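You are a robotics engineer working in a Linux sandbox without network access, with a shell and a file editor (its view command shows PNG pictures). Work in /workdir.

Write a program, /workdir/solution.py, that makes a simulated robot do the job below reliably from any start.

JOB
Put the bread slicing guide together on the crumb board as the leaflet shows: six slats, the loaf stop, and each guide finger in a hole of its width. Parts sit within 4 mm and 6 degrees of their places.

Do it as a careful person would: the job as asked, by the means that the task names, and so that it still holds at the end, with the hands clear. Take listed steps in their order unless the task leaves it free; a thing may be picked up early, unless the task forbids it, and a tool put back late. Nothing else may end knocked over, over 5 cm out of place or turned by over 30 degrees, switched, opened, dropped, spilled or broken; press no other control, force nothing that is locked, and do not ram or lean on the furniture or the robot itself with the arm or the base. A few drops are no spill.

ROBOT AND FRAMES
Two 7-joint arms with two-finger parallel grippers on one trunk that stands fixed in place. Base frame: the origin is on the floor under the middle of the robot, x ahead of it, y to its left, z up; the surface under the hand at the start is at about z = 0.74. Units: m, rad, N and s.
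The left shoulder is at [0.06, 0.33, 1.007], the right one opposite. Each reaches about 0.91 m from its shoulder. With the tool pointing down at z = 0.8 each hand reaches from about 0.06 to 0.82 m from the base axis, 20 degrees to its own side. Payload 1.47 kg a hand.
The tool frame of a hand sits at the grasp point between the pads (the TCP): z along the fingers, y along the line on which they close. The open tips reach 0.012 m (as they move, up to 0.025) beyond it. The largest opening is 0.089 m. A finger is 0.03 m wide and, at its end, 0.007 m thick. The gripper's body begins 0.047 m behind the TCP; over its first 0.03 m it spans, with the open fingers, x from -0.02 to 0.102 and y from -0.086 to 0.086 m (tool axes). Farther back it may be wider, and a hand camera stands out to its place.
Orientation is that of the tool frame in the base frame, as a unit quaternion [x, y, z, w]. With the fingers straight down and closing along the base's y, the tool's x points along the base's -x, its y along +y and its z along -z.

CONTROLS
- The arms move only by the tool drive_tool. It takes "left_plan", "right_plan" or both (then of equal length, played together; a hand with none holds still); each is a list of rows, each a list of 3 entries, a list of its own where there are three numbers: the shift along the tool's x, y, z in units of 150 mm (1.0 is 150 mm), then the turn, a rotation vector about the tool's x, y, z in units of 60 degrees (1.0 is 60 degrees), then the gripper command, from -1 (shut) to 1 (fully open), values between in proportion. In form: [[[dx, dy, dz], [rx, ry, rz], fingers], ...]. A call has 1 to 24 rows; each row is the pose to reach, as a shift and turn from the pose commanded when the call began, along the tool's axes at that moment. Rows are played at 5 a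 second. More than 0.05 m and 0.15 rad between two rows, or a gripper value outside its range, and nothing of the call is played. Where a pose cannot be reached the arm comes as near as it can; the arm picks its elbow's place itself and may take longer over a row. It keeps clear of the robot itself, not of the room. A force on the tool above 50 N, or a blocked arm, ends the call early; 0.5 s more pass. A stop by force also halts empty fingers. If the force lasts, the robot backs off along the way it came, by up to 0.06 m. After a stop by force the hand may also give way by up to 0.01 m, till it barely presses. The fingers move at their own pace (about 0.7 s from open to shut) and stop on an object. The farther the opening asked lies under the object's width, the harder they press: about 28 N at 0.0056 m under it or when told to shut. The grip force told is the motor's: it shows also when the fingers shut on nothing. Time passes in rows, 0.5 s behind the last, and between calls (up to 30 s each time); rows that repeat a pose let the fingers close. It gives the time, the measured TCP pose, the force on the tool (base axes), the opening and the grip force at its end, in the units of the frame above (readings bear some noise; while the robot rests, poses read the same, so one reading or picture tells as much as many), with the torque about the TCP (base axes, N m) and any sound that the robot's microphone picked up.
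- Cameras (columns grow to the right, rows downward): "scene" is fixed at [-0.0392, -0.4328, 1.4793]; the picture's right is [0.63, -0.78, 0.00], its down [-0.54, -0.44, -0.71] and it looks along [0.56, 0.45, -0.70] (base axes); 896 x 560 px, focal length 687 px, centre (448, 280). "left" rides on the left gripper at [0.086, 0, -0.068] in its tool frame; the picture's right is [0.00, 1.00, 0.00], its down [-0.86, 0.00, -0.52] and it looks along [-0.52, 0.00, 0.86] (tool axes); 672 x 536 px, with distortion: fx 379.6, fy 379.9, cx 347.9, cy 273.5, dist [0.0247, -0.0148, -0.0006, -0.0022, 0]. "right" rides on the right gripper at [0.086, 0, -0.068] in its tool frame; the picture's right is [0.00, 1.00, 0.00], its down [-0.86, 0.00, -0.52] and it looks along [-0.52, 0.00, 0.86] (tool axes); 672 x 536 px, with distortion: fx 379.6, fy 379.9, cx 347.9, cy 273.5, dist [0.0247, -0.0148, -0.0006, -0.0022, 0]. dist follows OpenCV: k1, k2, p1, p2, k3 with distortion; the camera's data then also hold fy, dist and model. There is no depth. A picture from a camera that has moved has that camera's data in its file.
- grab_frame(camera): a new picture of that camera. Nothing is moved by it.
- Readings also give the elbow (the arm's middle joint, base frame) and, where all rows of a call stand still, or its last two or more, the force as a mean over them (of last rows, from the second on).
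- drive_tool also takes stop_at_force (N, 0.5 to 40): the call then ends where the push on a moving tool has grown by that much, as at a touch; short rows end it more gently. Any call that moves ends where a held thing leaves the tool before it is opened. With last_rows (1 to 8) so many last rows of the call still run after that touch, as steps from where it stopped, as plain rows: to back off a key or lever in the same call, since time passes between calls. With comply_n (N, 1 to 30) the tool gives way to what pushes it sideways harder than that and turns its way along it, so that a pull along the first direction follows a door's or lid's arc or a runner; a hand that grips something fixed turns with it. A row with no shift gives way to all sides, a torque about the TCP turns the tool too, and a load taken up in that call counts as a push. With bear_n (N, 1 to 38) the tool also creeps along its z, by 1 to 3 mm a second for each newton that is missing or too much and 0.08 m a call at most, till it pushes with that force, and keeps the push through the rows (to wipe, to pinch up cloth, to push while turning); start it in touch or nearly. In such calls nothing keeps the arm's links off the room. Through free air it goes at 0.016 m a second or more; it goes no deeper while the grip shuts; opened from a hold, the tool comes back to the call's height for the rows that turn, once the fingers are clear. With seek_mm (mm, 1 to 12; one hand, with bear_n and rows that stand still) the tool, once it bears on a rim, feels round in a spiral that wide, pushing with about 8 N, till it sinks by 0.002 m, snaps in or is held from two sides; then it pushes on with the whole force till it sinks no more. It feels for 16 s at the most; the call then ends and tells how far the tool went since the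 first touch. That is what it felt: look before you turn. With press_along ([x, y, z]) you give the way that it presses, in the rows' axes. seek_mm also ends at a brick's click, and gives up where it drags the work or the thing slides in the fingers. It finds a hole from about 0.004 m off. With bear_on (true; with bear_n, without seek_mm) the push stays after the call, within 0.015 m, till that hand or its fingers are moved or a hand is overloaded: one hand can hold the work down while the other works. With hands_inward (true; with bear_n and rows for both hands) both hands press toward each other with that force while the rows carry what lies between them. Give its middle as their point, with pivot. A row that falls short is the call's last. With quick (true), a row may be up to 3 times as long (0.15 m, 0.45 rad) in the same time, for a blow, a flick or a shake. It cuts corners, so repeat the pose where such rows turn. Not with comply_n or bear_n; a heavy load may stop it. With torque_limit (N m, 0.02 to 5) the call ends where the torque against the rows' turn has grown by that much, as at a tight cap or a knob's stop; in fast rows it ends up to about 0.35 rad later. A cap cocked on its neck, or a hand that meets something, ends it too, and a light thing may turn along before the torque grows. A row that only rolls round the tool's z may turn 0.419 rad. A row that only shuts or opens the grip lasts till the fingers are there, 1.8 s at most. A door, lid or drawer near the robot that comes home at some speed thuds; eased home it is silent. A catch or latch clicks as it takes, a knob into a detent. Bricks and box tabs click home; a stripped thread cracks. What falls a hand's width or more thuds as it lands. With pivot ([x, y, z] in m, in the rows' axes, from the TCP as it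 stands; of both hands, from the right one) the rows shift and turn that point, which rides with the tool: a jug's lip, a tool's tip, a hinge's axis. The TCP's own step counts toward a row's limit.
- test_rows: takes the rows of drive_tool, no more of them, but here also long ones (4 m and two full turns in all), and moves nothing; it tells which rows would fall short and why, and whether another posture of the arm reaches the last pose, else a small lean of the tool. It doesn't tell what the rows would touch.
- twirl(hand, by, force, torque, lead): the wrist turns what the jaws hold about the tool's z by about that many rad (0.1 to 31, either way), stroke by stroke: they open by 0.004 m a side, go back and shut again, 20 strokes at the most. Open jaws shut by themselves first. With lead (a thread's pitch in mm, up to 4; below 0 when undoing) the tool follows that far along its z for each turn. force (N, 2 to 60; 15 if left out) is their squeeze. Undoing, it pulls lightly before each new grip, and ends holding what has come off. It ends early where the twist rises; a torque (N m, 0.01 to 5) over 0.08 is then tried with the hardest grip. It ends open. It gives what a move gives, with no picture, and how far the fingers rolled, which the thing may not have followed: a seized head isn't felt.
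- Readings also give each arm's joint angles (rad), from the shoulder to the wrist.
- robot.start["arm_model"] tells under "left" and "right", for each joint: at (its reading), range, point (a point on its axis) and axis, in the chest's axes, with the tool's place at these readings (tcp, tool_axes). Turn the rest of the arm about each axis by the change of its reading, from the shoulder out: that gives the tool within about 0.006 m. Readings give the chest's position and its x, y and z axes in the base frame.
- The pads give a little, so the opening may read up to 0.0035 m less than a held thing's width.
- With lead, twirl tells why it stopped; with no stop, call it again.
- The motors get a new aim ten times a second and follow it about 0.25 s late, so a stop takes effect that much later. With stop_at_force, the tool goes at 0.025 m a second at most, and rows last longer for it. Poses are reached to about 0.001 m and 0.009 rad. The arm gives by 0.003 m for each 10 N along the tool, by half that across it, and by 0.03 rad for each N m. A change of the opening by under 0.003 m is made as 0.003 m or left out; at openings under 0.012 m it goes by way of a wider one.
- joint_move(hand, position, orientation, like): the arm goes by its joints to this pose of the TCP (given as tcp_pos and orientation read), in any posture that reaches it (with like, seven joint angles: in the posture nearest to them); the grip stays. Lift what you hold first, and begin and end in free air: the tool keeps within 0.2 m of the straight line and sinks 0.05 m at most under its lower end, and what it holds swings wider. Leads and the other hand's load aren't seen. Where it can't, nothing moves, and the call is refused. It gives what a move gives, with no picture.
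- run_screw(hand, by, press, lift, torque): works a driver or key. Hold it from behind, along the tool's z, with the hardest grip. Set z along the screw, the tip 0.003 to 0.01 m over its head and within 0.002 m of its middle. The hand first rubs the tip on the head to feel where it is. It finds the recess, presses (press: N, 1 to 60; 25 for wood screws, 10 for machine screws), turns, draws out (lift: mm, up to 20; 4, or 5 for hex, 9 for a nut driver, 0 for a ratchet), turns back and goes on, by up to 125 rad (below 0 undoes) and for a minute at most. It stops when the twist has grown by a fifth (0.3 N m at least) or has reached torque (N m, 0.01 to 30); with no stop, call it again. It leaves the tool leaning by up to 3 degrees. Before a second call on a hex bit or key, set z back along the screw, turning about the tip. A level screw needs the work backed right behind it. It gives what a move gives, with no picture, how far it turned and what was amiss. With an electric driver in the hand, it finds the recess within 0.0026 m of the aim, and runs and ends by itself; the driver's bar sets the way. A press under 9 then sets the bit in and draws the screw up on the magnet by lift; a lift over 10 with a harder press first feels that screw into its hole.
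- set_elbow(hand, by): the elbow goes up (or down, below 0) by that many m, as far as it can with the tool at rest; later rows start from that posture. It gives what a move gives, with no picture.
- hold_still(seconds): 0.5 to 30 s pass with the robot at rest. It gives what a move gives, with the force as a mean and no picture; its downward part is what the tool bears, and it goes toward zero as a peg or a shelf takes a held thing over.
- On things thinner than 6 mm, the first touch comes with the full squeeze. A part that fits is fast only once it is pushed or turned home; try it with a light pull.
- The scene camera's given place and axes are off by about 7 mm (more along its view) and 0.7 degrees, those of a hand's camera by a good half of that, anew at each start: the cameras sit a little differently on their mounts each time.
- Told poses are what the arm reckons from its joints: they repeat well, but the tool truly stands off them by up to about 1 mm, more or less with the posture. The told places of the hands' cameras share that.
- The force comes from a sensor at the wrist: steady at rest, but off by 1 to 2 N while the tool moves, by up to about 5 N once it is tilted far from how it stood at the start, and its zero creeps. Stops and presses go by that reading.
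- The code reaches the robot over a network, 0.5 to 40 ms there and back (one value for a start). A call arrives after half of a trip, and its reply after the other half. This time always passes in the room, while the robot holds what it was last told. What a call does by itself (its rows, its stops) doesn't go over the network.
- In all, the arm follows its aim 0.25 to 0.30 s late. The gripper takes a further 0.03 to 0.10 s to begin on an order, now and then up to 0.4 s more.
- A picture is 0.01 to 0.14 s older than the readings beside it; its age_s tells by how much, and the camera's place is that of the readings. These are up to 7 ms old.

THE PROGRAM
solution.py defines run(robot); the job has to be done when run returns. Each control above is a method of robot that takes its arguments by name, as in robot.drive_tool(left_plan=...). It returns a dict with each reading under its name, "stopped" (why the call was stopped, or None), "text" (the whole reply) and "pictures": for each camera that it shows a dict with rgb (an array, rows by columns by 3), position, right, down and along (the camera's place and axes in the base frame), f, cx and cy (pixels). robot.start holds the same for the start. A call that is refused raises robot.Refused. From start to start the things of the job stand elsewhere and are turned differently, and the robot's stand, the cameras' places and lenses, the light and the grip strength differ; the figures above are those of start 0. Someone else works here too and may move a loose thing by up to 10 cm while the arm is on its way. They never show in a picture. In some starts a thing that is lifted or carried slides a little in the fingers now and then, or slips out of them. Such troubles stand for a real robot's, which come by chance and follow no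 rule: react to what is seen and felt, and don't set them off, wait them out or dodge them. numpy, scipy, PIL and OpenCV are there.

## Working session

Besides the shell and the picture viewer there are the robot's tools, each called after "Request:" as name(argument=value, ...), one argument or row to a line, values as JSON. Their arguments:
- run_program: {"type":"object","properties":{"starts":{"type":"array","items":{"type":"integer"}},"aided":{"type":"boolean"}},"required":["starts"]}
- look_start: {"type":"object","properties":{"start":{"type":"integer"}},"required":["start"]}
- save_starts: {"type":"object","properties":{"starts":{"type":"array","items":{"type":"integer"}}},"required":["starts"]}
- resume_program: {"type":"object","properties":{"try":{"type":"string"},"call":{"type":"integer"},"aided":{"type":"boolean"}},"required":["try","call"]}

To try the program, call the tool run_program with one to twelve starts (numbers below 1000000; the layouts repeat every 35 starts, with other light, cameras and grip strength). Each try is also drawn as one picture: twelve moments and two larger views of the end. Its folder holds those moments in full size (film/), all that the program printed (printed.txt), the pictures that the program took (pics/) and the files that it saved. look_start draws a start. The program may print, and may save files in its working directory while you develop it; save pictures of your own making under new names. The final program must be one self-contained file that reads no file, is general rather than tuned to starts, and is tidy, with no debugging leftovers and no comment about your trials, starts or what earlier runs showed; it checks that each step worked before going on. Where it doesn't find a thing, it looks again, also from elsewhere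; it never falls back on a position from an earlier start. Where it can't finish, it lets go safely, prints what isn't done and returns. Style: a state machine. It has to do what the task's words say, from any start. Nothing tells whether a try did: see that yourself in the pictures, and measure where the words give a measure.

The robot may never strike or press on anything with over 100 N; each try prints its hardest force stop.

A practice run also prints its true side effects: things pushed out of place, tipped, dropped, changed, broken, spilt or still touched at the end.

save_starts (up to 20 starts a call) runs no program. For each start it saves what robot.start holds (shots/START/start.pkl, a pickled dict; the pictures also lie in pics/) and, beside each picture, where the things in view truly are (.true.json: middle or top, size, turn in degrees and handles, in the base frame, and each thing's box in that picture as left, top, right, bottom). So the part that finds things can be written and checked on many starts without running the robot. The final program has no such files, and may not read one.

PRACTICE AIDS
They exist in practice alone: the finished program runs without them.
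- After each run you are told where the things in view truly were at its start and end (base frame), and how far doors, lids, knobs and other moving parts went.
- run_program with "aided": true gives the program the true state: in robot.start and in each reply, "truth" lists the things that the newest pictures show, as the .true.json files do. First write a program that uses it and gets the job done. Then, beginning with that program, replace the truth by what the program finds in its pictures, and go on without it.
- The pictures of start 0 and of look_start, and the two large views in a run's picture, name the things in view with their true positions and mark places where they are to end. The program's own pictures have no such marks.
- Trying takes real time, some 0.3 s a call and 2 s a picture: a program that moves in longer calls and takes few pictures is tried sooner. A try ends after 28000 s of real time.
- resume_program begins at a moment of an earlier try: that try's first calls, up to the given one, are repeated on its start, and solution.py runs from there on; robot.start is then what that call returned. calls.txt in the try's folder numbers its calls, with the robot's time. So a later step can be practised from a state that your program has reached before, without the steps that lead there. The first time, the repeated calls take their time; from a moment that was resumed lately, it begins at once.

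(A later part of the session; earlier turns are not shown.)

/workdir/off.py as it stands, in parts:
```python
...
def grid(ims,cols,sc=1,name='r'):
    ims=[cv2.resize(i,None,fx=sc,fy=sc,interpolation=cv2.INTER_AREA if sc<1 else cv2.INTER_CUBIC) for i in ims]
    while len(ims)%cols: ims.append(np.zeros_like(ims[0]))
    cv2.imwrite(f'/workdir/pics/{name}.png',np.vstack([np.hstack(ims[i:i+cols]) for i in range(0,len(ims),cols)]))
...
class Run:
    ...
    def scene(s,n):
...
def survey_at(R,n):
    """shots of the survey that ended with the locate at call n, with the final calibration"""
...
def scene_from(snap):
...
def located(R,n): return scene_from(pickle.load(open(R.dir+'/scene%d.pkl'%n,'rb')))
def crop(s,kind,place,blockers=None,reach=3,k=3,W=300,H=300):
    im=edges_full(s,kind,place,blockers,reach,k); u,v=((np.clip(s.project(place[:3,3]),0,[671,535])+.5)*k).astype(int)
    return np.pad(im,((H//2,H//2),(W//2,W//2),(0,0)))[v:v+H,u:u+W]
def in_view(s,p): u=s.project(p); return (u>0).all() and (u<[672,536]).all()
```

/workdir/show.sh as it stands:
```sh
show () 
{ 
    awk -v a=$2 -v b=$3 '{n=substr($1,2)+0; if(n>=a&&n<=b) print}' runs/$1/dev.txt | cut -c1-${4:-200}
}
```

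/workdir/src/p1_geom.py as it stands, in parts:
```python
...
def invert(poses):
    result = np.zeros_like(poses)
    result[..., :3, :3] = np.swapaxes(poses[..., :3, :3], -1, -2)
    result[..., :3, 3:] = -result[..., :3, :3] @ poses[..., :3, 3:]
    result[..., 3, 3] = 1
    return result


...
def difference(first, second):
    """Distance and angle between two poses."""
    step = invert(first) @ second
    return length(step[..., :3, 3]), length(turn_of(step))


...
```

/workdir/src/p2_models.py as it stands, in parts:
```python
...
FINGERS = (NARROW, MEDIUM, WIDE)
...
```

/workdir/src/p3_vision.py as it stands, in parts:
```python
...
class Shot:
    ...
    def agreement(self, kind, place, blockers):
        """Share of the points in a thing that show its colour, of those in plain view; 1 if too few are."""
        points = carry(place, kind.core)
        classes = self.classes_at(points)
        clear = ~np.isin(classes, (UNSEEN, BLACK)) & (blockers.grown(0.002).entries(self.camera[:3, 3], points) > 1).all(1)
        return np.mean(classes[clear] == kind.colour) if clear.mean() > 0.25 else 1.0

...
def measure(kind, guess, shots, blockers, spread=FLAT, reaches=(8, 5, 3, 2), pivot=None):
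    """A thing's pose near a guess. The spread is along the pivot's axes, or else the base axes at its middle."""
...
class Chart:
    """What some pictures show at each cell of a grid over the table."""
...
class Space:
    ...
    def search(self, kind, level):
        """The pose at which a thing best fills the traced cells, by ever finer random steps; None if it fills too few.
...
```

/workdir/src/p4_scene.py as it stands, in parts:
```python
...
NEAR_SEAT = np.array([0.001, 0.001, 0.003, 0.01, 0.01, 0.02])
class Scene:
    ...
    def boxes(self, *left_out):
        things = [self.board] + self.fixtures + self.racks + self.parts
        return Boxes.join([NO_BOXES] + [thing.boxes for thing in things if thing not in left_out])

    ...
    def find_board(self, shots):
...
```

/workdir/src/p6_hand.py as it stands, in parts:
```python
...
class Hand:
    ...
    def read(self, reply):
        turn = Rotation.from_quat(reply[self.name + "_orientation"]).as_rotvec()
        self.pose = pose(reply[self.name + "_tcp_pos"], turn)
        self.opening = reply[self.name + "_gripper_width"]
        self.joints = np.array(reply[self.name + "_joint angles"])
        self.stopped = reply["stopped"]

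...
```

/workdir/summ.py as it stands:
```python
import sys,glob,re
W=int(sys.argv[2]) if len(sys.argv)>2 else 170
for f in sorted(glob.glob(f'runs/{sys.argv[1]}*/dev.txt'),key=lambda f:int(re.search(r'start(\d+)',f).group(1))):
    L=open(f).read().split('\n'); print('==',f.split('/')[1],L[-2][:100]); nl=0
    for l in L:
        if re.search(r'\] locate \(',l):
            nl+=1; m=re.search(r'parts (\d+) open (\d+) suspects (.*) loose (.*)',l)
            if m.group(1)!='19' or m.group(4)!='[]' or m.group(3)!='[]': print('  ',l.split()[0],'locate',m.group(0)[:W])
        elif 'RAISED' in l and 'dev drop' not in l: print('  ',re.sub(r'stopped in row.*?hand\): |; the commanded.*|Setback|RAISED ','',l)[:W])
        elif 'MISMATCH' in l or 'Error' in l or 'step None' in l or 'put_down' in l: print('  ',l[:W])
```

Request:
run_program(
  starts=[0,1,2,4,5,6,8,10,12,14,15,16],
  aided=true,
)

```text
start 0: the program ran to its end; ended at 1878 s after 1173 calls; force stops 0; side effects: none; picture: runs/013_start0/film.png
truly, at the start (base frame, m): crumb board middle [0.409, -0.019, 0.756], turned -4.0 degrees; board slat middle [0.317, 0.205, 0.746], turned 33.0 degrees; board slat middle [0.422, -0.262, 0.746], turned 132.0 degrees; board slat middle [0.419, 0.29, 0.746], turned -4.0 degrees; board slat middle [0.734, -0.168, 0.746], turned 158.0 degrees; board slat middle [0.467, 0.173, 0.746], turned 78.0 degrees; board slat middle [0.301, -0.211, 0.746], turned -9.0 degrees; loaf stop middle [0.639, 0.064, 0.78], turned -11.0 degrees; narrow guide finger middle [0.589, -0.232, 0.798], turned -89.0 degrees; narrow guide finger middle [0.532, -0.173, 0.798], turned -89.0 degrees; medium guide finger middle [0.588, -0.172, 0.798], turned -89.0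 degrees; medium guide finger middle [0.591, -0.292, 0.798], turned -89.0 degrees; wide guide finger middle [0.535, -0.293, 0.798], turned -89.0 degrees; wide guide finger middle [0.533, -0.233, 0.798], turned -89.0 degrees; narrow guide finger middle [0.484, 0.278, 0.798], turned -92.0 degrees; narrow guide finger middle [0.54, 0.277, 0.798], turned -92.0 degrees
truly, at the end (base frame, m): crumb board middle [0.409, -0.019, 0.756], turned -4.0 degrees; board slat middle [0.36, -0.015, 0.766], turned 176.0 degrees; board slat middle [0.438, -0.021, 0.766], turned -4.0 degrees; board slat middle [0.399, -0.018, 0.766], turned 176.0 degrees; board slat middle [0.516, -0.027, 0.766], turned 176.0 degrees; board slat middle [0.321, -0.012, 0.766], turned -4.0 degrees; board slat middle [0.477, -0.024, 0.766], turned -5.0 degrees; narrow guide finger middle [0.314, 0.068, 0.802], turned 176.0 degrees; narrow guide finger middle [0.36, 0.161, 0.793], turned -135.0 degrees; medium guide finger middle [0.349, 0.066, 0.802], turned -5.0 degrees; medium guide finger middle [0.359, -0.095, 0.802], turned -4.0 degrees; wide guide finger middle [0.427, 0.06, 0.802], turned 176.0 degrees; wide guide finger middle [0.385, -0.097, 0.802], turned -5.0 degrees; medium guide finger middle [0.371, 0.065, 0.802], turned 176.0 degrees; wide guide finger middle [0.398, 0.062, 0.802], turned 176.0 degrees; wide guide finger middle [0.415, -0.1, 0.802], turned -4.0 degrees
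approach: no clear way was found for the left hand
Not done: narrow guide finger (step 4)

start 1: the program ran to its end; ended at 926 s after 681 calls; force stops 0; side effects: none; picture: runs/013_start1/film.png
truly, at the start (base frame, m): crumb board middle [0.645, 0.173, 0.756], turned -86.0 degrees; board slat middle [0.477, 0.178, 0.746], turned 38.0 degrees; board slat middle [0.568, -0.105, 0.746], turned -4.0 degrees; board slat middle [0.458, 0.4, 0.746], turned 170.0 degrees; board slat middle [0.478, 0.026, 0.746], turned 146.0 degrees; board slat middle [0.543, 0.404, 0.746], turned 9.0 degrees; board slat middle [0.554, -0.219, 0.746], turned -91.0 degrees; loaf stop middle [0.803, 0.082, 0.78], turned 11.0 degrees; narrow guide finger middle [0.755, -0.131, 0.798], turned -95.0 degrees; narrow guide finger middle [0.704, -0.067, 0.798], turned -95.0 degrees; medium guide finger middle [0.76, -0.072, 0.798], turned -95.0 degrees; medium guide finger middle [0.75, -0.191, 0.798], turned -95.0 degrees; wide guide finger middle [0.694, -0.186, 0.798], turned -95.0 degrees; wide guide finger middle [0.699, -0.126, 0.798], turned -95.0 degrees; narrow guide finger middle [0.633, 0.421, 0.798], turned -78.0 degrees; narrow guide finger middle [0.687, 0.432, 0.798], turned -78.0 degrees
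truly, at the end (base frame, m): crumb board middle [0.645, 0.173, 0.756], turned -86.0 degrees; board slat middle [0.647, 0.144, 0.766], turned 94.0 degrees; board slat middle [0.641, 0.221, 0.766], turned 94.0 degrees; board slat middle [0.644, 0.182, 0.766], turned -86.0 degrees; board slat middle [0.639, 0.26, 0.766], turned -86.0 degrees; board slat middle [0.65, 0.105, 0.766], turned 94.0 degrees; board slat middle [0.652, 0.066, 0.766], turned -86.0 degrees; loaf stop middle [0.637, 0.292, 0.79], turned 94.0 degrees; narrow guide finger middle [0.559, 0.251, 0.802], turned 4.0 degrees; narrow guide finger middle [0.557, 0.268, 0.802], turned 4.0 degrees; medium guide finger middle [0.56, 0.232, 0.802], turned -86.0 degrees; medium guide finger middle [0.562, 0.211, 0.802], turned -86.0 degrees; wide guide finger middle [0.565, 0.155, 0.802], turned -86.0 degrees; wide guide finger middle [0.563, 0.185, 0.802], turned -86.0 degrees; narrow guide finger middle [0.717, 0.279, 0.802], turned 94.0 degrees; narrow guide finger middle [0.718, 0.263, 0.802], turned 4.0 degrees
The slicing guide is put together.

start 2: the program ran to its end; ended at 1083 s after 780 calls; force stops 0; side effects: none; picture: runs/013_start2/film.png
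truly, at the start (base frame, m): crumb board middle [0.561, 0.022, 0.756], turned -96.0 degrees; board slat middle [0.407, 0.082, 0.746], turned 168.0 degrees; board slat middle [0.4, -0.201, 0.746], turned -10.0 degrees; board slat middle [0.487, 0.255, 0.746], turned -66.0 degrees; board slat middle [0.465, -0.335, 0.746], turned -71.0 degrees; board slat middle [0.51, 0.411, 0.746], turned 73.0 degrees; board slat middle [0.737, -0.433, 0.746], turned 101.0 degrees; loaf stop middle [0.727, 0.031, 0.78], turned 17.0 degrees; narrow guide finger middle [0.727, -0.247, 0.798], turned -78.0 degrees; narrow guide finger middle [0.659, -0.2, 0.798], turned -78.0 degrees; medium guide finger middle [0.714, -0.189, 0.798], turned -78.0 degrees; medium guide finger middle [0.739, -0.306, 0.798], turned -78.0 degrees; wide guide finger middle [0.684, -0.318, 0.798], turned -78.0 degrees; wide guide finger middle [0.672, -0.259, 0.798], turned -78.0 degrees; narrow guide finger middle [0.624, 0.228, 0.798], turned -87.0 degrees; narrow guide finger middle [0.68, 0.231, 0.798], turned -87.0 degrees
truly, at the end (base frame, m): crumb board middle [0.562, 0.022, 0.756], turned -96.0 degrees; board slat middle [0.563, 0.032, 0.766], turned 84.0 degrees; board slat middle [0.567, 0.071, 0.766], turned -96.0 degrees; board slat middle [0.559, -0.007, 0.766], turned -96.0 degrees; board slat middle [0.555, -0.045, 0.766], turned -96.0 degrees; board slat middle [0.571, 0.11, 0.766], turned -96.0 degrees; board slat middle [0.55, -0.084, 0.766], turned 84.0 degrees; loaf stop middle [0.574, 0.14, 0.79], turned 84.0 degrees; narrow guide finger middle [0.492, 0.131, 0.802], turned 174.0 degrees; narrow guide finger middle [0.491, 0.115, 0.802], turned 174.0 degrees; medium guide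 finger middle [0.486, 0.075, 0.802], turned 84.0 degrees; medium guide finger middle [0.488, 0.096, 0.802], turned -96.0 degrees; wide guide finger middle [0.481, 0.018, 0.802], turned 84.0 degrees; wide guide finger middle [0.484, 0.048, 0.802], turned -96.0 degrees; narrow guide finger middle [0.651, 0.115, 0.802], turned -6.0 degrees; narrow guide finger middle [0.649, 0.099, 0.802], turned -6.0 degrees
approach: the slat is not where it was
The slicing guide is put together.

start 4: the program ran to its end; ended at 1075 s after 779 calls; force stops 0; side effects: none; picture: runs/013_start4/film.png
truly, at the start (base frame, m): crumb board middle [0.518, 0.119, 0.756], turned 86.0 degrees; board slat middle [0.351, -0.032, 0.746], turned 171.0 degrees; board slat middle [0.386, -0.231, 0.746], turned 179.0 degrees; board slat middle [0.522, 0.379, 0.746], turned -44.0 degrees; board slat middle [0.446, -0.173, 0.746], turned 8.0 degrees; board slat middle [0.376, 0.158, 0.746], turned 3.0 degrees; board slat middle [0.55, -0.181, 0.746], turned -174.0 degrees; loaf stop middle [0.66, 0.043, 0.78], turned -7.0 degrees; narrow guide finger middle [0.684, -0.152, 0.798], turned -83.0 degrees; narrow guide finger middle [0.621, -0.1, 0.798], turned -83.0 degrees; medium guide finger middle [0.676, -0.093, 0.798], turned -83.0 degrees; medium guide finger middle [0.691, -0.212, 0.798], turned -83.0 degrees; wide guide finger middle [0.635, -0.219, 0.798], turned -83.0 degrees; wide guide finger middle [0.628, -0.159, 0.798], turned -83.0 degrees; narrow guide finger middle [0.657, 0.326, 0.798], turned -92.0 degrees; narrow guide finger middle [0.713, 0.324, 0.798], turned -92.0 degrees
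truly, at the end (base frame, m): crumb board middle [0.518, 0.119, 0.756], turned 86.0 degrees; board slat middle [0.523, 0.186, 0.766], turned 86.0 degrees; board slat middle [0.518, 0.108, 0.766], turned 86.0 degrees; board slat middle [0.512, 0.031, 0.766], turned 86.0 degrees; board slat middle [0.526, 0.225, 0.766], turned -94.0 degrees; board slat middle [0.515, 0.07, 0.766], turned -94.0 degrees; board slat middle [0.521, 0.148, 0.766], turned 86.0 degrees; loaf stop middle [0.51, 0.0, 0.79], turned 86.0 degrees; narrow guide finger middle [0.59, 0.012, 0.802], turned -4.0 degrees; narrow guide finger middle [0.432, 0.04, 0.802], turned -4.0 degrees; medium guide finger middle [0.434, 0.058, 0.802], turned 86.0 degrees; medium guide finger middle [0.595, 0.068, 0.802], turned 86.0 degrees; wide guide finger middle [0.438, 0.107, 0.802], turned -94.0 degrees; wide guide finger middle [0.44, 0.137, 0.802], turned 86.0 degrees; narrow guide finger middle [0.592, 0.028, 0.802], turned -4.0 degrees; narrow guide finger middle [0.431, 0.024, 0.802], turned -94.0 degrees
approach: the slat is not where it was
carry: the crumb board is not where it was
The slicing guide is put together.

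start 5: the program ran to its end; ended at 1180 s after 818 calls; force stops 0; side effects: none; picture: runs/013_start5/film.png
truly, at the start (base frame, m): crumb board middle [0.574, -0.02, 0.756], turned -91.0 degrees; board slat middle [0.845, 0.355, 0.746], turned -22.0 degrees; board slat middle [0.405, -0.281, 0.746], turned -177.0 degrees; board slat middle [0.484, 0.194, 0.746], turned -136.0 degrees; board slat middle [0.526, -0.285, 0.746], turned -4.0 degrees; board slat middle [0.583, 0.363, 0.746], turned -15.0 degrees; board slat middle [0.725, -0.343, 0.746], turned 169.0 degrees; loaf stop middle [0.695, -0.058, 0.78], turned -2.0 degrees; narrow guide finger middle [0.637, -0.273, 0.798], turned -93.0 degrees; narrow guide finger middle [0.585, -0.21, 0.798], turned -93.0 degrees; medium guide finger middle [0.641, -0.213, 0.798], turned -93.0 degrees; medium guide finger middle [0.634, -0.333, 0.798], turned -93.0 degrees; wide guide finger middle [0.578, -0.33, 0.798], turned -93.0 degrees; wide guide finger middle [0.582, -0.27, 0.798], turned -93.0 degrees; narrow guide finger middle [0.671, 0.167, 0.798], turned -84.0 degrees; narrow guide finger middle [0.727, 0.173, 0.798], turned -84.0 degrees
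truly, at the end (base frame, m): crumb board middle [0.574, -0.02, 0.756], turned -91.0 degrees; board slat middle [0.572, -0.128, 0.766], turned -91.0 degrees; board slat middle [0.575, 0.029, 0.766], turned 89.0 degrees; board slat middle [0.576, 0.067, 0.766], turned 89.0 degrees; board slat middle [0.573, -0.088, 0.766], turned -91.0 degrees; board slat middle [0.574, -0.049, 0.766], turned 89.0 degrees; board slat middle [0.575, -0.01, 0.766], turned -91.0 degrees; loaf stop middle [0.576, 0.099, 0.79], turned -91.0 degrees; narrow guide finger middle [0.496, 0.082, 0.802], turned 89.0 degrees; narrow guide finger middle [0.496, 0.066, 0.802], turned -91.0 degrees; medium guide finger middle [0.495, 0.025, 0.802], turned 89.0 degrees; medium guide finger middle [0.495, 0.047, 0.802], turned -91.0 degrees; wide guide finger middle [0.654, -0.034, 0.802], turned 89.0 degrees; wide guide finger middle [0.655, -0.004, 0.802], turned 89.0 degrees; narrow guide finger middle [0.656, 0.063, 0.802], turned -1.0 degrees; narrow guide finger middle [0.656, 0.079, 0.802], turned 179.0 degrees
carry: no clear way was found for the right hand
carry: no clear way was found for the right hand
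carry: no clear way was found for the right hand
carry: the slat cannot be brought into its seat
align: the crumb board is not where it was
align: the crumb board is not where it was
The slicing guide is put together.

start 6: the program ran to its end; ended at 1081 s after 779 calls; force stops 0; side effects: none; picture: runs/013_start6/film.png
truly, at the start (base frame, m): crumb board middle [0.58, -0.073, 0.756], turned 20.0 degrees; board slat middle [0.465, 0.232, 0.746], turned -172.0 degrees; board slat middle [0.548, -0.31, 0.746], turned -64.0 degrees; board slat middle [0.562, 0.318, 0.746], turned -43.0 degrees; board slat middle [0.548, -0.464, 0.746], turned -80.0 degrees; board slat middle [0.889, 0.277, 0.746], turned 8.0 degrees; board slat middle [0.85, -0.383, 0.746], turned 11.0 degrees; loaf stop middle [0.772, -0.041, 0.78], turned -5.0 degrees; narrow guide finger middle [0.754, -0.323, 0.798], turned -94.0 degrees; narrow guide finger middle [0.703, -0.259, 0.798], turned -94.0 degrees; medium guide finger middle [0.759, -0.263, 0.798], turned -94.0 degrees; medium guide finger middle [0.75, -0.383, 0.798], turned -94.0 degrees; wide guide finger middle [0.694, -0.379, 0.798], turned -94.0 degrees; wide guide finger middle [0.698, -0.319, 0.798], turned -94.0 degrees; narrow guide finger middle [0.676, 0.212, 0.798], turned -86.0 degrees; narrow guide finger middle [0.732, 0.216, 0.798], turned -86.0 degrees
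truly, at the end (base frame, m): crumb board middle [0.58, -0.074, 0.756], turned 20.0 degrees; board slat middle [0.607, -0.064, 0.766], turned -160.0 degrees; board slat middle [0.534, -0.09, 0.766], turned -160.0 degrees; board slat middle [0.497, -0.104, 0.766], turned -160.0 degrees; board slat middle [0.571, -0.077, 0.766], turned 20.0 degrees; board slat middle [0.681, -0.037, 0.766], turned 20.0 degrees; board slat middle [0.644, -0.05, 0.766], turned -160.0 degrees; loaf stop middle [0.468, -0.114, 0.79], turned 20.0 degrees; narrow guide finger middle [0.512, -0.183, 0.802], turned -70.0 degrees; narrow guide finger middle [0.527, -0.178, 0.802], turned -70.0 degrees; medium guide finger middle [0.546, -0.172, 0.802], turned -160.0 degrees; medium guide finger middle [0.566, -0.164, 0.802], turned 20.0 degrees; wide guide finger middle [0.591, -0.155, 0.802], turned -160.0 degrees; wide guide finger middle [0.619, -0.145, 0.802], turned 20.0 degrees; narrow guide finger middle [0.472, -0.027, 0.802], turned -70.0 degrees; narrow guide finger middle [0.458, -0.033, 0.802], turned -70.0 degrees
grip: the slat did not come along
The slicing guide is put together.

start 8: the program ran to its end; ended at 1044 s after 760 calls; force stops 0; side effects: none; picture: runs/013_start8/film.png
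truly, at the start (base frame, m): crumb board middle [0.492, 0.064, 0.756], turned -86.0 degrees; board slat middle [0.405, 0.322, 0.746], turned 26.0 degrees; board slat middle [0.306, -0.205, 0.746], turned 11.0 degrees; board slat middle [0.317, 0.029, 0.746], turned 36.0 degrees; board slat middle [0.394, -0.172, 0.746], turned -8.0 degrees; board slat middle [0.672, 0.434, 0.746], turned -174.0 degrees; board slat middle [0.448, -0.177, 0.746], turned -1.0 degrees; loaf stop middle [0.636, 0.117, 0.78], turned -5.0 degrees; narrow guide finger middle [0.615, -0.199, 0.798], turned -75.0 degrees; narrow guide finger middle [0.545, -0.156, 0.798], turned -75.0 degrees; medium guide finger middle [0.599, -0.141, 0.798], turned -75.0 degrees; medium guide finger middle [0.631, -0.257, 0.798], turned -75.0 degrees; wide guide finger middle [0.577, -0.272, 0.798], turned -75.0 degrees; wide guide finger middle [0.561, -0.214, 0.798], turned -75.0 degrees; narrow guide finger middle [0.535, 0.306, 0.798], turned -89.0 degrees; narrow guide finger middle [0.591, 0.306, 0.798], turned -89.0 degrees
truly, at the end (base frame, m): crumb board middle [0.492, 0.064, 0.756], turned -86.0 degrees; board slat middle [0.497, -0.004, 0.766], turned -86.0 degrees; board slat middle [0.486, 0.151, 0.766], turned 95.0 degrees; board slat middle [0.492, 0.074, 0.766], turned -86.0 degrees; board slat middle [0.5, -0.043, 0.766], turned 94.0 degrees; board slat middle [0.494, 0.035, 0.766], turned -86.0 degrees; board slat middle [0.488, 0.113, 0.766], turned -86.0 degrees; loaf stop middle [0.484, 0.182, 0.79], turned -86.0 degrees; narrow guide finger middle [0.406, 0.142, 0.802], turned 4.0 degrees; narrow guide finger middle [0.405, 0.158, 0.802], turned -86.0 degrees; medium guide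 finger middle [0.407, 0.124, 0.802], turned 94.0 degrees; medium guide finger middle [0.409, 0.102, 0.802], turned -86.0 degrees; wide guide finger middle [0.411, 0.075, 0.802], turned -86.0 degrees; wide guide finger middle [0.571, 0.088, 0.802], turned -86.0 degrees; narrow guide finger middle [0.565, 0.171, 0.802], turned -176.0 degrees; narrow guide finger middle [0.565, 0.155, 0.802], turned 4.0 degrees
approach: the slat is not where it was
The slicing guide is put together.

start 10: the program ran to its end; ended at 930 s after 665 calls; force stops 0; side effects: none; picture: runs/013_start10/film.png
truly, at the start (base frame, m): crumb board middle [0.538, 0.112, 0.756], turned -85.0 degrees; board slat middle [0.454, 0.327, 0.746], turned -60.0 degrees; board slat middle [0.453, -0.074, 0.746], turned -91.0 degrees; board slat middle [0.369, 0.194, 0.746], turned 11.0 degrees; board slat middle [0.365, -0.227, 0.746], turned 27.0 degrees; board slat middle [0.507, 0.468, 0.746], turned -151.0 degrees; board slat middle [0.493, -0.227, 0.746], turned -20.0 degrees; loaf stop middle [0.673, 0.059, 0.78], turned -4.0 degrees; narrow guide finger middle [0.662, -0.175, 0.798], turned -89.0 degrees; narrow guide finger middle [0.605, -0.116, 0.798], turned -89.0 degrees; medium guide finger middle [0.661, -0.115, 0.798], turned -89.0 degrees; medium guide finger middle [0.663, -0.235, 0.798], turned -89.0 degrees; wide guide finger middle [0.607, -0.236, 0.798], turned -89.0 degrees; wide guide finger middle [0.606, -0.176, 0.798], turned -89.0 degrees; narrow guide finger middle [0.626, 0.328, 0.798], turned -100.0 degrees; narrow guide finger middle [0.681, 0.318, 0.798], turned -100.0 degrees
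truly, at the end (base frame, m): crumb board middle [0.538, 0.112, 0.756], turned -85.0 degrees; board slat middle [0.543, 0.044, 0.766], turned 95.0 degrees; board slat middle [0.534, 0.161, 0.766], turned -85.0 degrees; board slat middle [0.546, 0.005, 0.766], turned 95.0 degrees; board slat middle [0.541, 0.083, 0.766], turned 95.0 degrees; board slat middle [0.531, 0.2, 0.766], turned 95.0 degrees; board slat middle [0.538, 0.122, 0.766], turned -85.0 degrees; loaf stop middle [0.529, 0.231, 0.79], turned 94.0 degrees; narrow guide finger middle [0.45, 0.206, 0.802], turned -175.0 degrees; narrow guide finger middle [0.451, 0.191, 0.802], turned -175.0 degrees; medium guide finger middle [0.454, 0.171, 0.802], turned 95.0 degrees; medium guide finger middle [0.455, 0.15, 0.802], turned 95.0 degrees; wide guide finger middle [0.459, 0.093, 0.802], turned -85.0 degrees; wide guide finger middle [0.457, 0.123, 0.802], turned -85.0 degrees; narrow guide finger middle [0.61, 0.219, 0.802], turned -175.0 degrees; narrow guide finger middle [0.611, 0.203, 0.802], turned 5.0 degrees
The slicing guide is put together.

start 12: the program ran to its end; ended at 987 s after 705 calls; force stops 0; side effects: none; picture: runs/013_start12/film.png
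truly, at the start (base frame, m): crumb board middle [0.536, 0.091, 0.756], turned -88.0 degrees; board slat middle [0.371, 0.092, 0.746], turned -10.0 degrees; board slat middle [0.36, -0.145, 0.746], turned -147.0 degrees; board slat middle [0.474, 0.5, 0.746], turned -113.0 degrees; board slat middle [0.503, -0.189, 0.746], turned -129.0 degrees; board slat middle [0.434, 0.367, 0.746], turned -139.0 degrees; board slat middle [0.57, -0.361, 0.746], turned -64.0 degrees; loaf stop middle [0.677, 0.14, 0.78], turned 15.0 degrees; narrow guide finger middle [0.707, -0.165, 0.798], turned -77.0 degrees; narrow guide finger middle [0.639, -0.12, 0.798], turned -77.0 degrees; medium guide finger middle [0.694, -0.107, 0.798], turned -77.0 degrees; medium guide finger middle [0.721, -0.224, 0.798], turned -77.0 degrees; wide guide finger middle [0.667, -0.237, 0.798], turned -77.0 degrees; wide guide finger middle [0.653, -0.178, 0.798], turned -77.0 degrees; narrow guide finger middle [0.62, 0.351, 0.798], turned -73.0 degrees; narrow guide finger middle [0.674, 0.367, 0.798], turned -73.0 degrees
truly, at the end (base frame, m): crumb board middle [0.536, 0.091, 0.756], turned -88.0 degrees; board slat middle [0.54, -0.016, 0.766], turned -88.0 degrees; board slat middle [0.534, 0.14, 0.766], turned 92.0 degrees; board slat middle [0.538, 0.023, 0.766], turned 92.0 degrees; board slat middle [0.537, 0.062, 0.766], turned -88.0 degrees; board slat middle [0.534, 0.179, 0.766], turned 92.0 degrees; board slat middle [0.535, 0.102, 0.766], turned 92.0 degrees; loaf stop middle [0.532, 0.21, 0.79], turned -88.0 degrees; narrow guide finger middle [0.453, 0.173, 0.802], turned 92.0 degrees; narrow guide finger middle [0.453, 0.189, 0.802], turned -178.0 degrees; medium guide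 finger middle [0.454, 0.154, 0.802], turned 92.0 degrees; medium guide finger middle [0.455, 0.132, 0.802], turned -88.0 degrees; wide guide finger middle [0.455, 0.107, 0.802], turned 92.0 degrees; wide guide finger middle [0.456, 0.076, 0.802], turned 92.0 degrees; narrow guide finger middle [0.613, 0.179, 0.802], turned -178.0 degrees; narrow guide finger middle [0.613, 0.195, 0.802], turned -88.0 degrees
The slicing guide is put together.

start 14: the program ran to its end; ended at 948 s after 683 calls; force stops 0; side effects: none; picture: runs/013_start14/film.png
truly, at the start (base frame, m): crumb board middle [0.601, 0.077, 0.756], turned -93.0 degrees; board slat middle [0.44, 0.182, 0.746], turned -19.0 degrees; board slat middle [0.419, 0.02, 0.746], turned 23.0 degrees; board slat middle [0.471, 0.34, 0.746], turned 141.0 degrees; board slat middle [0.769, 0.014, 0.746], turned -178.0 degrees; board slat middle [0.6, 0.357, 0.746], turned -3.0 degrees; board slat middle [0.512, -0.156, 0.746], turned -10.0 degrees; loaf stop middle [0.727, 0.146, 0.78], turned -1.0 degrees; narrow guide finger middle [0.738, -0.2, 0.798], turned -114.0 degrees; narrow guide finger middle [0.711, -0.123, 0.798], turned -114.0 degrees; medium guide finger middle [0.762, -0.145, 0.798], turned -114.0 degrees; medium guide finger middle [0.714, -0.255, 0.798], turned -114.0 degrees; wide guide finger middle [0.663, -0.233, 0.798], turned -114.0 degrees; wide guide finger middle [0.687, -0.178, 0.798], turned -114.0 degrees; narrow guide finger middle [0.708, 0.313, 0.798], turned -94.0 degrees; narrow guide finger middle [0.764, 0.309, 0.798], turned -94.0 degrees
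truly, at the end (base frame, m): crumb board middle [0.601, 0.077, 0.756], turned -93.0 degrees; board slat middle [0.603, 0.126, 0.766], turned 87.0 degrees; board slat middle [0.601, 0.087, 0.766], turned -93.0 degrees; board slat middle [0.6, 0.048, 0.766], turned 87.0 degrees; board slat middle [0.595, -0.029, 0.766], turned 87.0 degrees; board slat middle [0.598, 0.009, 0.766], turned -93.0 degrees; board slat middle [0.605, 0.165, 0.766], turned 87.0 degrees; loaf stop middle [0.607, 0.196, 0.79], turned -93.0 degrees; narrow guide finger middle [0.526, 0.181, 0.803], turned -3.0 degrees; narrow guide finger middle [0.525, 0.166, 0.802], turned 177.0 degrees; medium guide finger middle [0.524, 0.147, 0.802], turned -93.0 degrees; medium guide finger middle [0.523, 0.125, 0.802], turned 87.0 degrees; wide guide finger middle [0.522, 0.099, 0.802], turned 87.0 degrees; wide guide finger middle [0.52, 0.069, 0.802], turned 87.0 degrees; narrow guide finger middle [0.685, 0.158, 0.802], turned 177.0 degrees; narrow guide finger middle [0.686, 0.174, 0.802], turned 177.0 degrees
The slicing guide is put together.

start 15: the program ran to its end; ended at 1019 s after 748 calls; force stops 0; side effects: none; picture: runs/013_start15/film.png
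truly, at the start (base frame, m): crumb board middle [0.592, 0.072, 0.756], turned -90.0 degrees; board slat middle [0.426, 0.211, 0.746], turned 20.0 degrees; board slat middle [0.485, -0.249, 0.746], turned -171.0 degrees; board slat middle [0.438, 0.381, 0.746], turned -12.0 degrees; board slat middle [0.425, -0.042, 0.746], turned -153.0 degrees; board slat middle [0.542, 0.395, 0.746], turned -28.0 degrees; board slat middle [0.592, -0.166, 0.746], turned 2.0 degrees; loaf stop middle [0.75, 0.091, 0.78], turned -18.0 degrees; narrow guide finger middle [0.715, -0.185, 0.798], turned -96.0 degrees; narrow guide finger middle [0.666, -0.119, 0.798], turned -96.0 degrees; medium guide finger middle [0.721, -0.125, 0.798], turned -96.0 degrees; medium guide finger middle [0.708, -0.244, 0.798], turned -96.0 degrees; wide guide finger middle [0.652, -0.238, 0.798], turned -96.0 degrees; wide guide finger middle [0.659, -0.179, 0.798], turned -96.0 degrees; narrow guide finger middle [0.673, 0.332, 0.798], turned -100.0 degrees; narrow guide finger middle [0.728, 0.323, 0.798], turned -100.0 degrees
truly, at the end (base frame, m): crumb board middle [0.592, 0.072, 0.756], turned -90.0 degrees; board slat middle [0.591, 0.004, 0.766], turned 90.0 degrees; board slat middle [0.592, 0.043, 0.766], turned 90.0 degrees; board slat middle [0.592, 0.121, 0.766], turned 89.0 degrees; board slat middle [0.592, 0.16, 0.766], turned -90.0 degrees; board slat middle [0.591, -0.035, 0.766], turned 90.0 degrees; board slat middle [0.592, 0.082, 0.766], turned 89.0 degrees; loaf stop middle [0.592, 0.191, 0.79], turned -90.0 degrees; narrow guide finger middle [0.512, 0.173, 0.802], turned 180.0 degrees; narrow guide finger middle [0.512, 0.158, 0.802], turned 180.0 degrees; medium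 guide finger middle [0.512, 0.139, 0.802], turned 90.0 degrees; medium guide finger middle [0.512, 0.116, 0.802], turned 90.0 degrees; wide guide finger middle [0.512, 0.09, 0.802], turned -90.0 degrees; wide guide finger middle [0.511, 0.061, 0.802], turned -90.0 degrees; narrow guide finger middle [0.672, 0.157, 0.802], turned 180.0 degrees; narrow guide finger middle [0.672, 0.173, 0.802], turned 90.0 degrees
carry: the crumb board is not where it was
The slicing guide is put together.

start 16: the program ran to its end; ended at 997 s after 724 calls; force stops 0; side effects: none; picture: runs/013_start16/film.png
truly, at the start (base frame, m): crumb board middle [0.538, -0.01, 0.756], turned 162.0 degrees; board slat middle [0.437, 0.246, 0.746], turned -16.0 degrees; board slat middle [0.627, -0.232, 0.746], turned 85.0 degrees; board slat middle [0.776, 0.189, 0.746], turned -17.0 degrees; board slat middle [0.862, -0.338, 0.746], turned 139.0 degrees; board slat middle [0.512, 0.222, 0.746], turned 5.0 degrees; board slat middle [0.485, -0.306, 0.746], turned 154.0 degrees; loaf stop middle [0.736, -0.08, 0.78], turned 12.0 degrees; narrow guide finger middle [0.663, -0.389, 0.798], turned -111.0 degrees; narrow guide finger middle [0.632, -0.313, 0.798], turned -111.0 degrees; medium guide finger middle [0.685, -0.332, 0.798], turned -111.0 degrees; medium guide finger middle [0.642, -0.445, 0.798], turned -111.0 degrees; wide guide finger middle [0.59, -0.425, 0.798], turned -111.0 degrees; wide guide finger middle [0.611, -0.369, 0.798], turned -111.0 degrees; narrow guide finger middle [0.621, 0.219, 0.798], turned -97.0 degrees; narrow guide finger middle [0.677, 0.212, 0.798], turned -97.0 degrees
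truly, at the end (base frame, m): crumb board middle [0.538, -0.01, 0.756], turned 162.0 degrees; board slat middle [0.547, -0.013, 0.766], turned -17.0 degrees; board slat middle [0.585, -0.024, 0.766], turned 162.0 degrees; board slat middle [0.473, 0.011, 0.766], turned 163.0 degrees; board slat middle [0.436, 0.023, 0.766], turned 163.0 degrees; board slat middle [0.51, -0.001, 0.766], turned -17.0 degrees; board slat middle [0.622, -0.036, 0.766], turned -18.0 degrees; loaf stop middle [0.652, -0.045, 0.79], turned -18.0 degrees; narrow guide finger middle [0.594, -0.112, 0.802], turned -18.0 degrees; narrow guide finger middle [0.61, -0.117, 0.802], turned -18.0 degrees; medium guide finger middle [0.577, -0.106, 0.802], turned 162.0 degrees; medium guide finger middle [0.556, -0.1, 0.802], turned 162.0 degrees; wide guide finger middle [0.531, -0.092, 0.802], turned 163.0 degrees; wide guide finger middle [0.503, -0.083, 0.802], turned -18.0 degrees; narrow guide finger middle [0.643, 0.041, 0.802], turned -108.0 degrees; narrow guide finger middle [0.658, 0.036, 0.803], turned -18.0 degrees
The slicing guide is put together.
```

```bash
cd /workdir; mkdir -p bak/v3 && cp src/*.py bak/v3/; python summ.py 013 190
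```

```text
== 013_start0 [1173 1878s] report (0.0) open 1
   [186 274s] approach ('no clear way was found for the left hand')
   [772 locate parts 19 open 1 suspects [] loose ['narrow guide finger [0.331, 0.07, 0.804] up[0.08, -0.04, 1.0]']
   [772 1069s] choose (476.7) left narrow guide finger [0.331, 0.07, 0.804] up[0.08, -0.04, 1.0] -> step None [360.0, 160.0, 2] lean 40 cost 1.88 open 32 grasp [-0.   -6.02 72.73] skew 0
   [811 1145s] choose (538.4) left narrow guide finger [0.36, 0.16, 0.792] up[0.0, 0.0, 1.0] -> step None [360.0, 160.0, 2] lean 0 cost 0.24 open 32 grasp [-0.   -0.   51.42] skew 0
   [842 1210s] choose (536.3) left narrow guide finger [0.36, 0.16, 0.792] up[0.0, 0.0, 1.0] -> step None [360.0, 160.0, 2] lean 0 cost 0.24 open 32 grasp [-0.   -0.   51.42] skew 0
   [872 1300s] choose (604.5) right narrow guide finger [0.36, 0.16, 0.792] up[0.0, 0.0, 1.0] -> step None [360.0, 160.0, 2] lean 0 cost 0.24 open 32 grasp [-0.   -0.   51.42] skew 0
   [906 1370s] choose (500.7) left narrow guide finger [0.36, 0.16, 0.792] up[0.0, 0.0, 1.0] -> step None [360.0, 160.0, 2] lean 0 cost 0.24 open 32 grasp [ 0.    0.   51.42] skew 0
   [938 1403s] choose (545.0) left narrow guide finger [0.36, 0.16, 0.792] up[0.0, 0.0, 1.0] -> step None [360.0, 160.0, 2] lean 20 cost 0.55 open 32 grasp [-0.   -2.52 55.05] skew 0
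   [973 1500s] choose (557.9) right narrow guide finger [0.36, 0.16, 0.792] up[0.0, 0.0, 1.0] -> step None [360.0, 160.0, 2] lean 20 cost 0.55 open 32 grasp [ 2.52 -0.   55.05] skew 0
   [1009 1571s] choose (517.9) left narrow guide finger [0.36, 0.16, 0.792] up[0.0, 0.0, 1.0] -> step None [360.0, 160.0, 2] lean 0 cost 0.55 open 32 grasp [-0.   -8.   64.42] skew 0
   [1042 1606s] choose (557.7) left narrow guide finger [0.36, 0.16, 0.792] up[0.0, 0.0, 1.0] -> step None [360.0, 160.0, 2] lean 0 cost 0.55 open 32 grasp [ 0.    8.   64.42] skew 0
   [1075 1677s] choose (559.1) left narrow guide finger [0.36, 0.16, 0.792] up[0.0, 0.0, 1.0] -> step None [360.0, 160.0, 2] lean 0 cost 0.55 open 32 grasp [ 0.    8.   64.42] skew 0
   [1106 1741s] choose (553.1) left narrow guide finger [0.36, 0.16, 0.792] up[0.0, 0.0, 1.0] -> step None [360.0, 160.0, 2] lean 0 cost 0.55 open 32 grasp [-0.   -8.   64.42] skew 0
   [1139 1812s] choose (563.8) left narrow guide finger [0.36, 0.16, 0.792] up[0.0, 0.0, 1.0] -> step None [360.0, 160.0, 2] lean 0 cost 0.55 open 32 grasp [-0.   -8.   64.42] skew 0
== 013_start1 [681 926s] report (0.0) open 0
== 013_start2 [780 1083s] report (0.0) open 0
   [168 250s] approach ('the slat is not where it was')
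== 013_start4 [779 1075s] report (0.0) open 0
   [95 149s] approach ('the slat is not where it was')
   [711 989s] carry ('the crumb board is not where it was')
== 013_start5 [818 1180s] report (0.0) open 0
   [214 314s] carry ('no clear way was found for the right hand')
   [215 315s] carry ('no clear way was found for the right hand')
   [216 316s] carry ('no clear way was found for the right hand')
   [217 318s] carry ('the slat cannot be brought into its seat')
   [223 351s] put_down (0.2) 
   [669 986s] align ('the crumb board is not where it was')
   [676 996s] align ('the crumb board is not where it was')
== 013_start6 [779 1081s] report (0.0) open 0
   [203 303s] grip ('the slat did not come along')
== 013_start8 [760 1044s] report (0.0) open 0
   [61 102s] approach ('the slat is not where it was')
== 013_start10 [665 930s] report (0.0) open 0
== 013_start12 [705 987s] report (0.0) open 0
== 013_start14 [683 948s] report (0.0) open 0
== 013_start15 [748 1019s] report (0.0) open 0
   [679 928s] carry ('the crumb board is not where it was')
== 013_start16 [724 997s] report (0.0) open 0
```

```bash
cd /workdir && . ./show.sh; grep -n "step 4 \[-85" runs/013_start0/dev.txt | cut -c1-220; show 013_start0 420 500 200 | tail -42; cat > t25.py <<'E'
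exec(open('off.py').read())
R=Run('013_start0'); shots=survey_at(R,772); sc=located(R,772)
p=[p for p in sc.parts if not p.seat][0]
print([ (t['name'][:6],t['centre'],t['tilt']) for t in [q for q in R.P if q['n']<=772][-1]['truth'] if 'finger' in t['name']])
for q in sc.parts:
    if q.kind in FINGERS: print(q.kind.name[:6],(invert(sc.board.pose)@q.pose)[:3,3]*1e3,np.degrees((invert(sc.board.pose)@q.pose)[:2,2]))
ims=[crop(s,p.kind,p.pose,sc.boxes(p),3,2,330,330) for s in shots if in_view(s,p.position)]
grid(ims[:12],4)
E
python t25.py
```

```text
281:[472 671s] choose (0.5) right narrow guide finger [0.533, -0.175, 0.798] up[-0.0, 0.0, 1.0] -> step 4 [-85.0, 80.0, 2] lean 0 cost 0.51 open 32 grasp [-10.    -0.    58.42] skew 0
[449 642s]   shows 1.00
[449 642s] approach (0.2) 
[458 652s] grip (0.0) width 12.0 joints off [-0.   -0.    0.01  0.   -0.01 -0.   -0.  ]
[461 657s]   T held [ 8.17 -0.73 49.97] believed [ 8.   -0.   51.42] tilt 0
[461 657s]   measure medium guide finger [-0.19  0.01  0.32 -0.05 -0.18 -0.  ] support 0.97 (27 of 28)
[461 657s]   measure medium guide finger [-0.62  0.   -0.09 -0.05 -0.49  0.05] support 0.97 (27 of 28)
[461 657s]   measure medium guide finger [-0.62  0.01 -0.08 -0.05 -0.5   0.04] support 0.97 (28 of 29)
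[461 657s]   measure crumb board [ 1.35 -1.06  0.16  0.01 -0.01 -0.04] support 0.96 (142 of 148)
[461 657s]   measure crumb board [ 1.36 -1.08  0.15  0.   -0.01 -0.05] support 0.96 (142 of 148)
[461 657s] carry (0.2) 
[464 663s]   T held [ 8.14 -0.86 50.32] believed [ 7.81 -0.01 51.1 ] tilt 0
[464 663s]   measure crumb board [-0.04  0.18 -0.13  0.04 -0.03  0.01] support 0.96 (84 of 88)
[464 663s]   measure crumb board [-0.04  0.18 -0.13  0.04 -0.03  0.01] support 0.96 (84 of 88)
[467 666s] align (0.1) 
[468 668s]   feel: off goal [0.2 0.  6.7] force [-0.5 -0.2  1. ] width 12.0
[468 668s] insert (0.0) 
[472 671s]   shows 1.00
[472 671s] release (0.1) 
[472 671s] choose (0.5) right narrow guide finger [0.533, -0.175, 0.798] up[-0.0, 0.0, 1.0] -> step 4 [-85.0, 80.0, 2] lean 0 cost 0.51 open 32 grasp [-10.    -0.    58.42] skew 0
[476 678s]   measure rack [-0.13 -0.05  0.16 -0.   -0.   -0.06] support 1.00 (23 of 24)
[476 678s]   measure rack [-0.11 -0.05  0.16 -0.   -0.   -0.05] support 1.00 (23 of 24)
[476 678s]   measure narrow guide finger [ 0.11  0.06  0.    0.01  0.01 -0.01] support 0.67 (14 of 18)
[476 678s]   measure narrow guide finger [ 0.11  0.05  0.    0.01  0.01 -0.01] support 0.67 (14 of 18)
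[476 678s]   shows 1.00
[478 679s]   measure narrow guide finger [ 0.09  0.    0.   -0.02  0.   -0.01] support 0.70 (14 of 18)
[478 679s]   measure narrow guide finger [ 0.1   0.01  0.   -0.02  0.   -0.01] support 0.70 (14 of 18)
[478 679s]   shows 1.00
[478 679s] approach (0.2) 
[487 690s] grip (0.0) width 12.0 joints off [-0.03 -0.    0.03 -0.   -0.   -0.    0.  ]
[490 694s]   T held [ 8.86 -0.94 57.29] believed [10.   -0.   58.42] tilt 0
[490 694s]   measure narrow guide finger [-0.71  0.02  0.62 -0.03  0.02 -0.  ] support 1.00 (28 of 28)
[490 694s]   measure narrow guide finger [-0.86  0.03  0.44 -0.04 -0.07 -0.05] support 1.00 (28 of 28)
[490 694s]   measure narrow guide finger [-0.86  0.03  0.43 -0.05 -0.08 -0.06] support 1.00 (28 of 28)
[490 694s]   measure crumb board [ 0.13 -0.2   0.08  0.01 -0.01 -0.07] support 0.97 (120 of 124)
[490 694s]   measure crumb board [ 0.14 -0.19  0.09  0.01 -0.01 -0.07] support 0.97 (120 of 124)
[490 694s] carry (0.2) 
[493 700s]   T held [ 9.28 -0.63 56.88] believed [ 9.29 -0.02 57.79] tilt 0
[493 700s]   measure crumb board [ 0.17  0.06  0.01  0.02 -0.01  0.05] support 0.97 (80 of 83)
[493 700s]   measure crumb board [ 0.18  0.06  0.    0.02 -0.01  0.06] support 0.97 (80 of 83)
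[496 703s] align (0.1) 
[497 705s]   feel: off goal [0.1 0.1 7.5] force [-0.8 -0.3  1. ] width 12.0
[497 705s] insert (0.0) 
[('narrow', [0.314, 0.069, 0.802], 0), ('narrow', [0.33, 0.067, 0.802], 0), ('medium', [0.349, 0.066, 0.802], 0), ('medium', [0.359, -0.095, 0.802], 0), ('wide g', [0.427, 0.06, 0.802], 0), ('wide g', [0.385, -0.097, 0.802], 0), ('narrow', [0.302, -0.09, 0.803], 0), ('narrow', [0.318, -0.092, 0.802], 0)]
wide g [-17.1422  79.6782  47.4766] [ 0.1985 -0.1165]
wide g [11.935  80.1827 46.2863] [ 0.0823 -0.1894]
medium [-43.6533  79.6362  47.4809] [ 0.0811 -0.1356]
medium [-65.9248  79.7952  47.049 ] [ 0.0081 -0.129 ]
narrow [-101.5713   80.0862   45.8448] [-0.1701 -0.1778]
wide g [-17.5888 -80.2295  46.2994] [ 0.0981 -0.0427]
wide g [ 11.7048 -80.1442  46.2804] [0.4164 0.1283]
medium [-43.7051 -80.1443  46.436 ] [0.0876 0.0108]
medium [-66.1112 -79.7566  46.2608] [-0.0317  0.0899]
narrow [-85.1506 -79.6558  46.1277] [-0.0396  0.1065]
narrow [-101.1788  -79.4982   46.4538] [-0.187   0.1273]
narrow [-85.2256  82.379   48.263 ] [-1.8511 -4.4613]
```

View /workdir/pics/r.png

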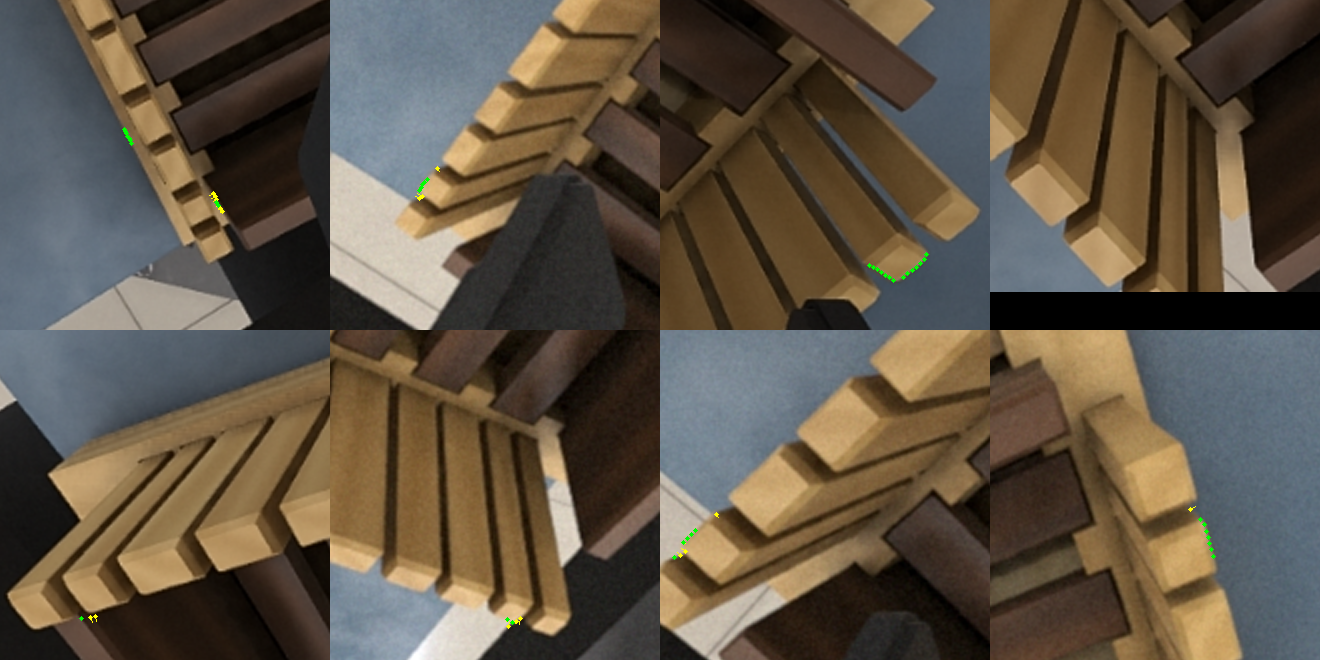

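```bash
cd /workdir && cat > t26.py <<'E'
exec(open('off.py').read())
import multiprocessing as mp,re
def work(run):
    R=Run(run); out=[]
    for f in sorted(glob.glob(R.dir+'/scene*.pkl'),key=lambda f:int(re.search(r'scene(\d+)',f).group(1)))[1:]:
        n=int(re.search(r'scene(\d+)',f).group(1)); shots=survey_at(R,n)
        sc=scene_from([p for p in R.P if p['n']<=n][-1]['scene']); sc.chart=Chart(shots); sc.find_board(shots)
        for part in sc.parts:
            if part.seat not in sc.seats: continue
            bl=sc.boxes(part); r=[run,n,part.kind.name[:6],int(part.seat.local[0,3]*1e3)]
            for sp,re_ in ((NEAR_SEAT,(6,4,2)),(NEAR_SEAT,(3,2))):
                fit=measure(part.kind,part.seat.pose,shots,bl,sp,re_); d=difference(fit.pose,part.seat.pose)
                r+=[fit.agreeing,fit.sought,d[0]*1e3,np.degrees(d[1])]
            r.append(min(s.agreement(part.kind,part.seat.pose,bl) for s in shots)); out.append(r)
    return out
if __name__=='__main__':
    runs=[d.split('/')[1] for d in sorted(glob.glob('runs/011*')+glob.glob('runs/013*'))]
    with mp.Pool(2) as P: res=sum(P.map(work,runs,1),[])
    pickle.dump(res,open('seated.pkl','wb')); print(len(res))
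    for r in res:
        if r[4]/max(r[5],1)<.72 or r[6]>2 or r[7]>1.2 or r[12]<.8 or r[5]<25: print(*r[:4],' | %d/%d %.1f mm %.1f deg | %d/%d %.1f mm %.1f deg | %.2f'%tuple(r[4:]))
E
time python t26.py
```

```text
491
011_start11 848 loaf s -119  | 359/371 0.8 mm 0.3 deg | 360/371 0.8 mm 0.3 deg | 0.76
011_start11 929 loaf s -119  | 325/337 0.6 mm 0.3 deg | 326/337 0.6 mm 0.3 deg | 0.75
011_start11 1013 loaf s -119  | 302/324 0.8 mm 0.2 deg | 303/325 0.8 mm 0.2 deg | 0.73
011_start13 996 loaf s -119  | 273/297 0.8 mm 0.3 deg | 272/297 0.8 mm 0.3 deg | 0.78
011_start3 549 slat -10  | 149/196 0.6 mm 0.2 deg | 145/191 0.6 mm 0.2 deg | 0.62
011_start3 549 slat 29  | 115/197 0.7 mm 0.1 deg | 114/197 0.7 mm 0.1 deg | 0.17
011_start3 549 slat 68  | 186/227 0.9 mm 0.1 deg | 175/210 0.9 mm 0.1 deg | 0.77
011_start3 549 wide g -18  | 12/162 1.0 mm 0.5 deg | 14/164 0.9 mm 0.5 deg | 0.36
011_start3 1361 wide g -18  | 31/49 1.2 mm 0.2 deg | 32/49 1.3 mm 0.2 deg | 1.00
011_start9 718 loaf s -119  | 278/309 0.8 mm 0.4 deg | 283/309 0.8 mm 0.4 deg | 0.71
013_start0 241 slat 29  | 90/137 0.2 mm 0.2 deg | 105/153 0.3 mm 0.2 deg | 1.00
013_start0 772 loaf s -119  | 206/261 0.3 mm 0.3 deg | 206/261 0.3 mm 0.3 deg | 0.71
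013_start0 772 narrow -85  | 27/48 1.3 mm 0.2 deg | 28/48 1.4 mm 0.3 deg | 1.00
013_start12 705 slat -49  | 131/184 1.0 mm 0.4 deg | 113/165 0.6 mm 0.3 deg | 0.95
013_start12 705 slat 68  | 111/155 0.6 mm 0.3 deg | 110/155 0.6 mm 0.3 deg | 0.98
real	0m54.992s
user	1m41.355s
sys	0m1.556s
```

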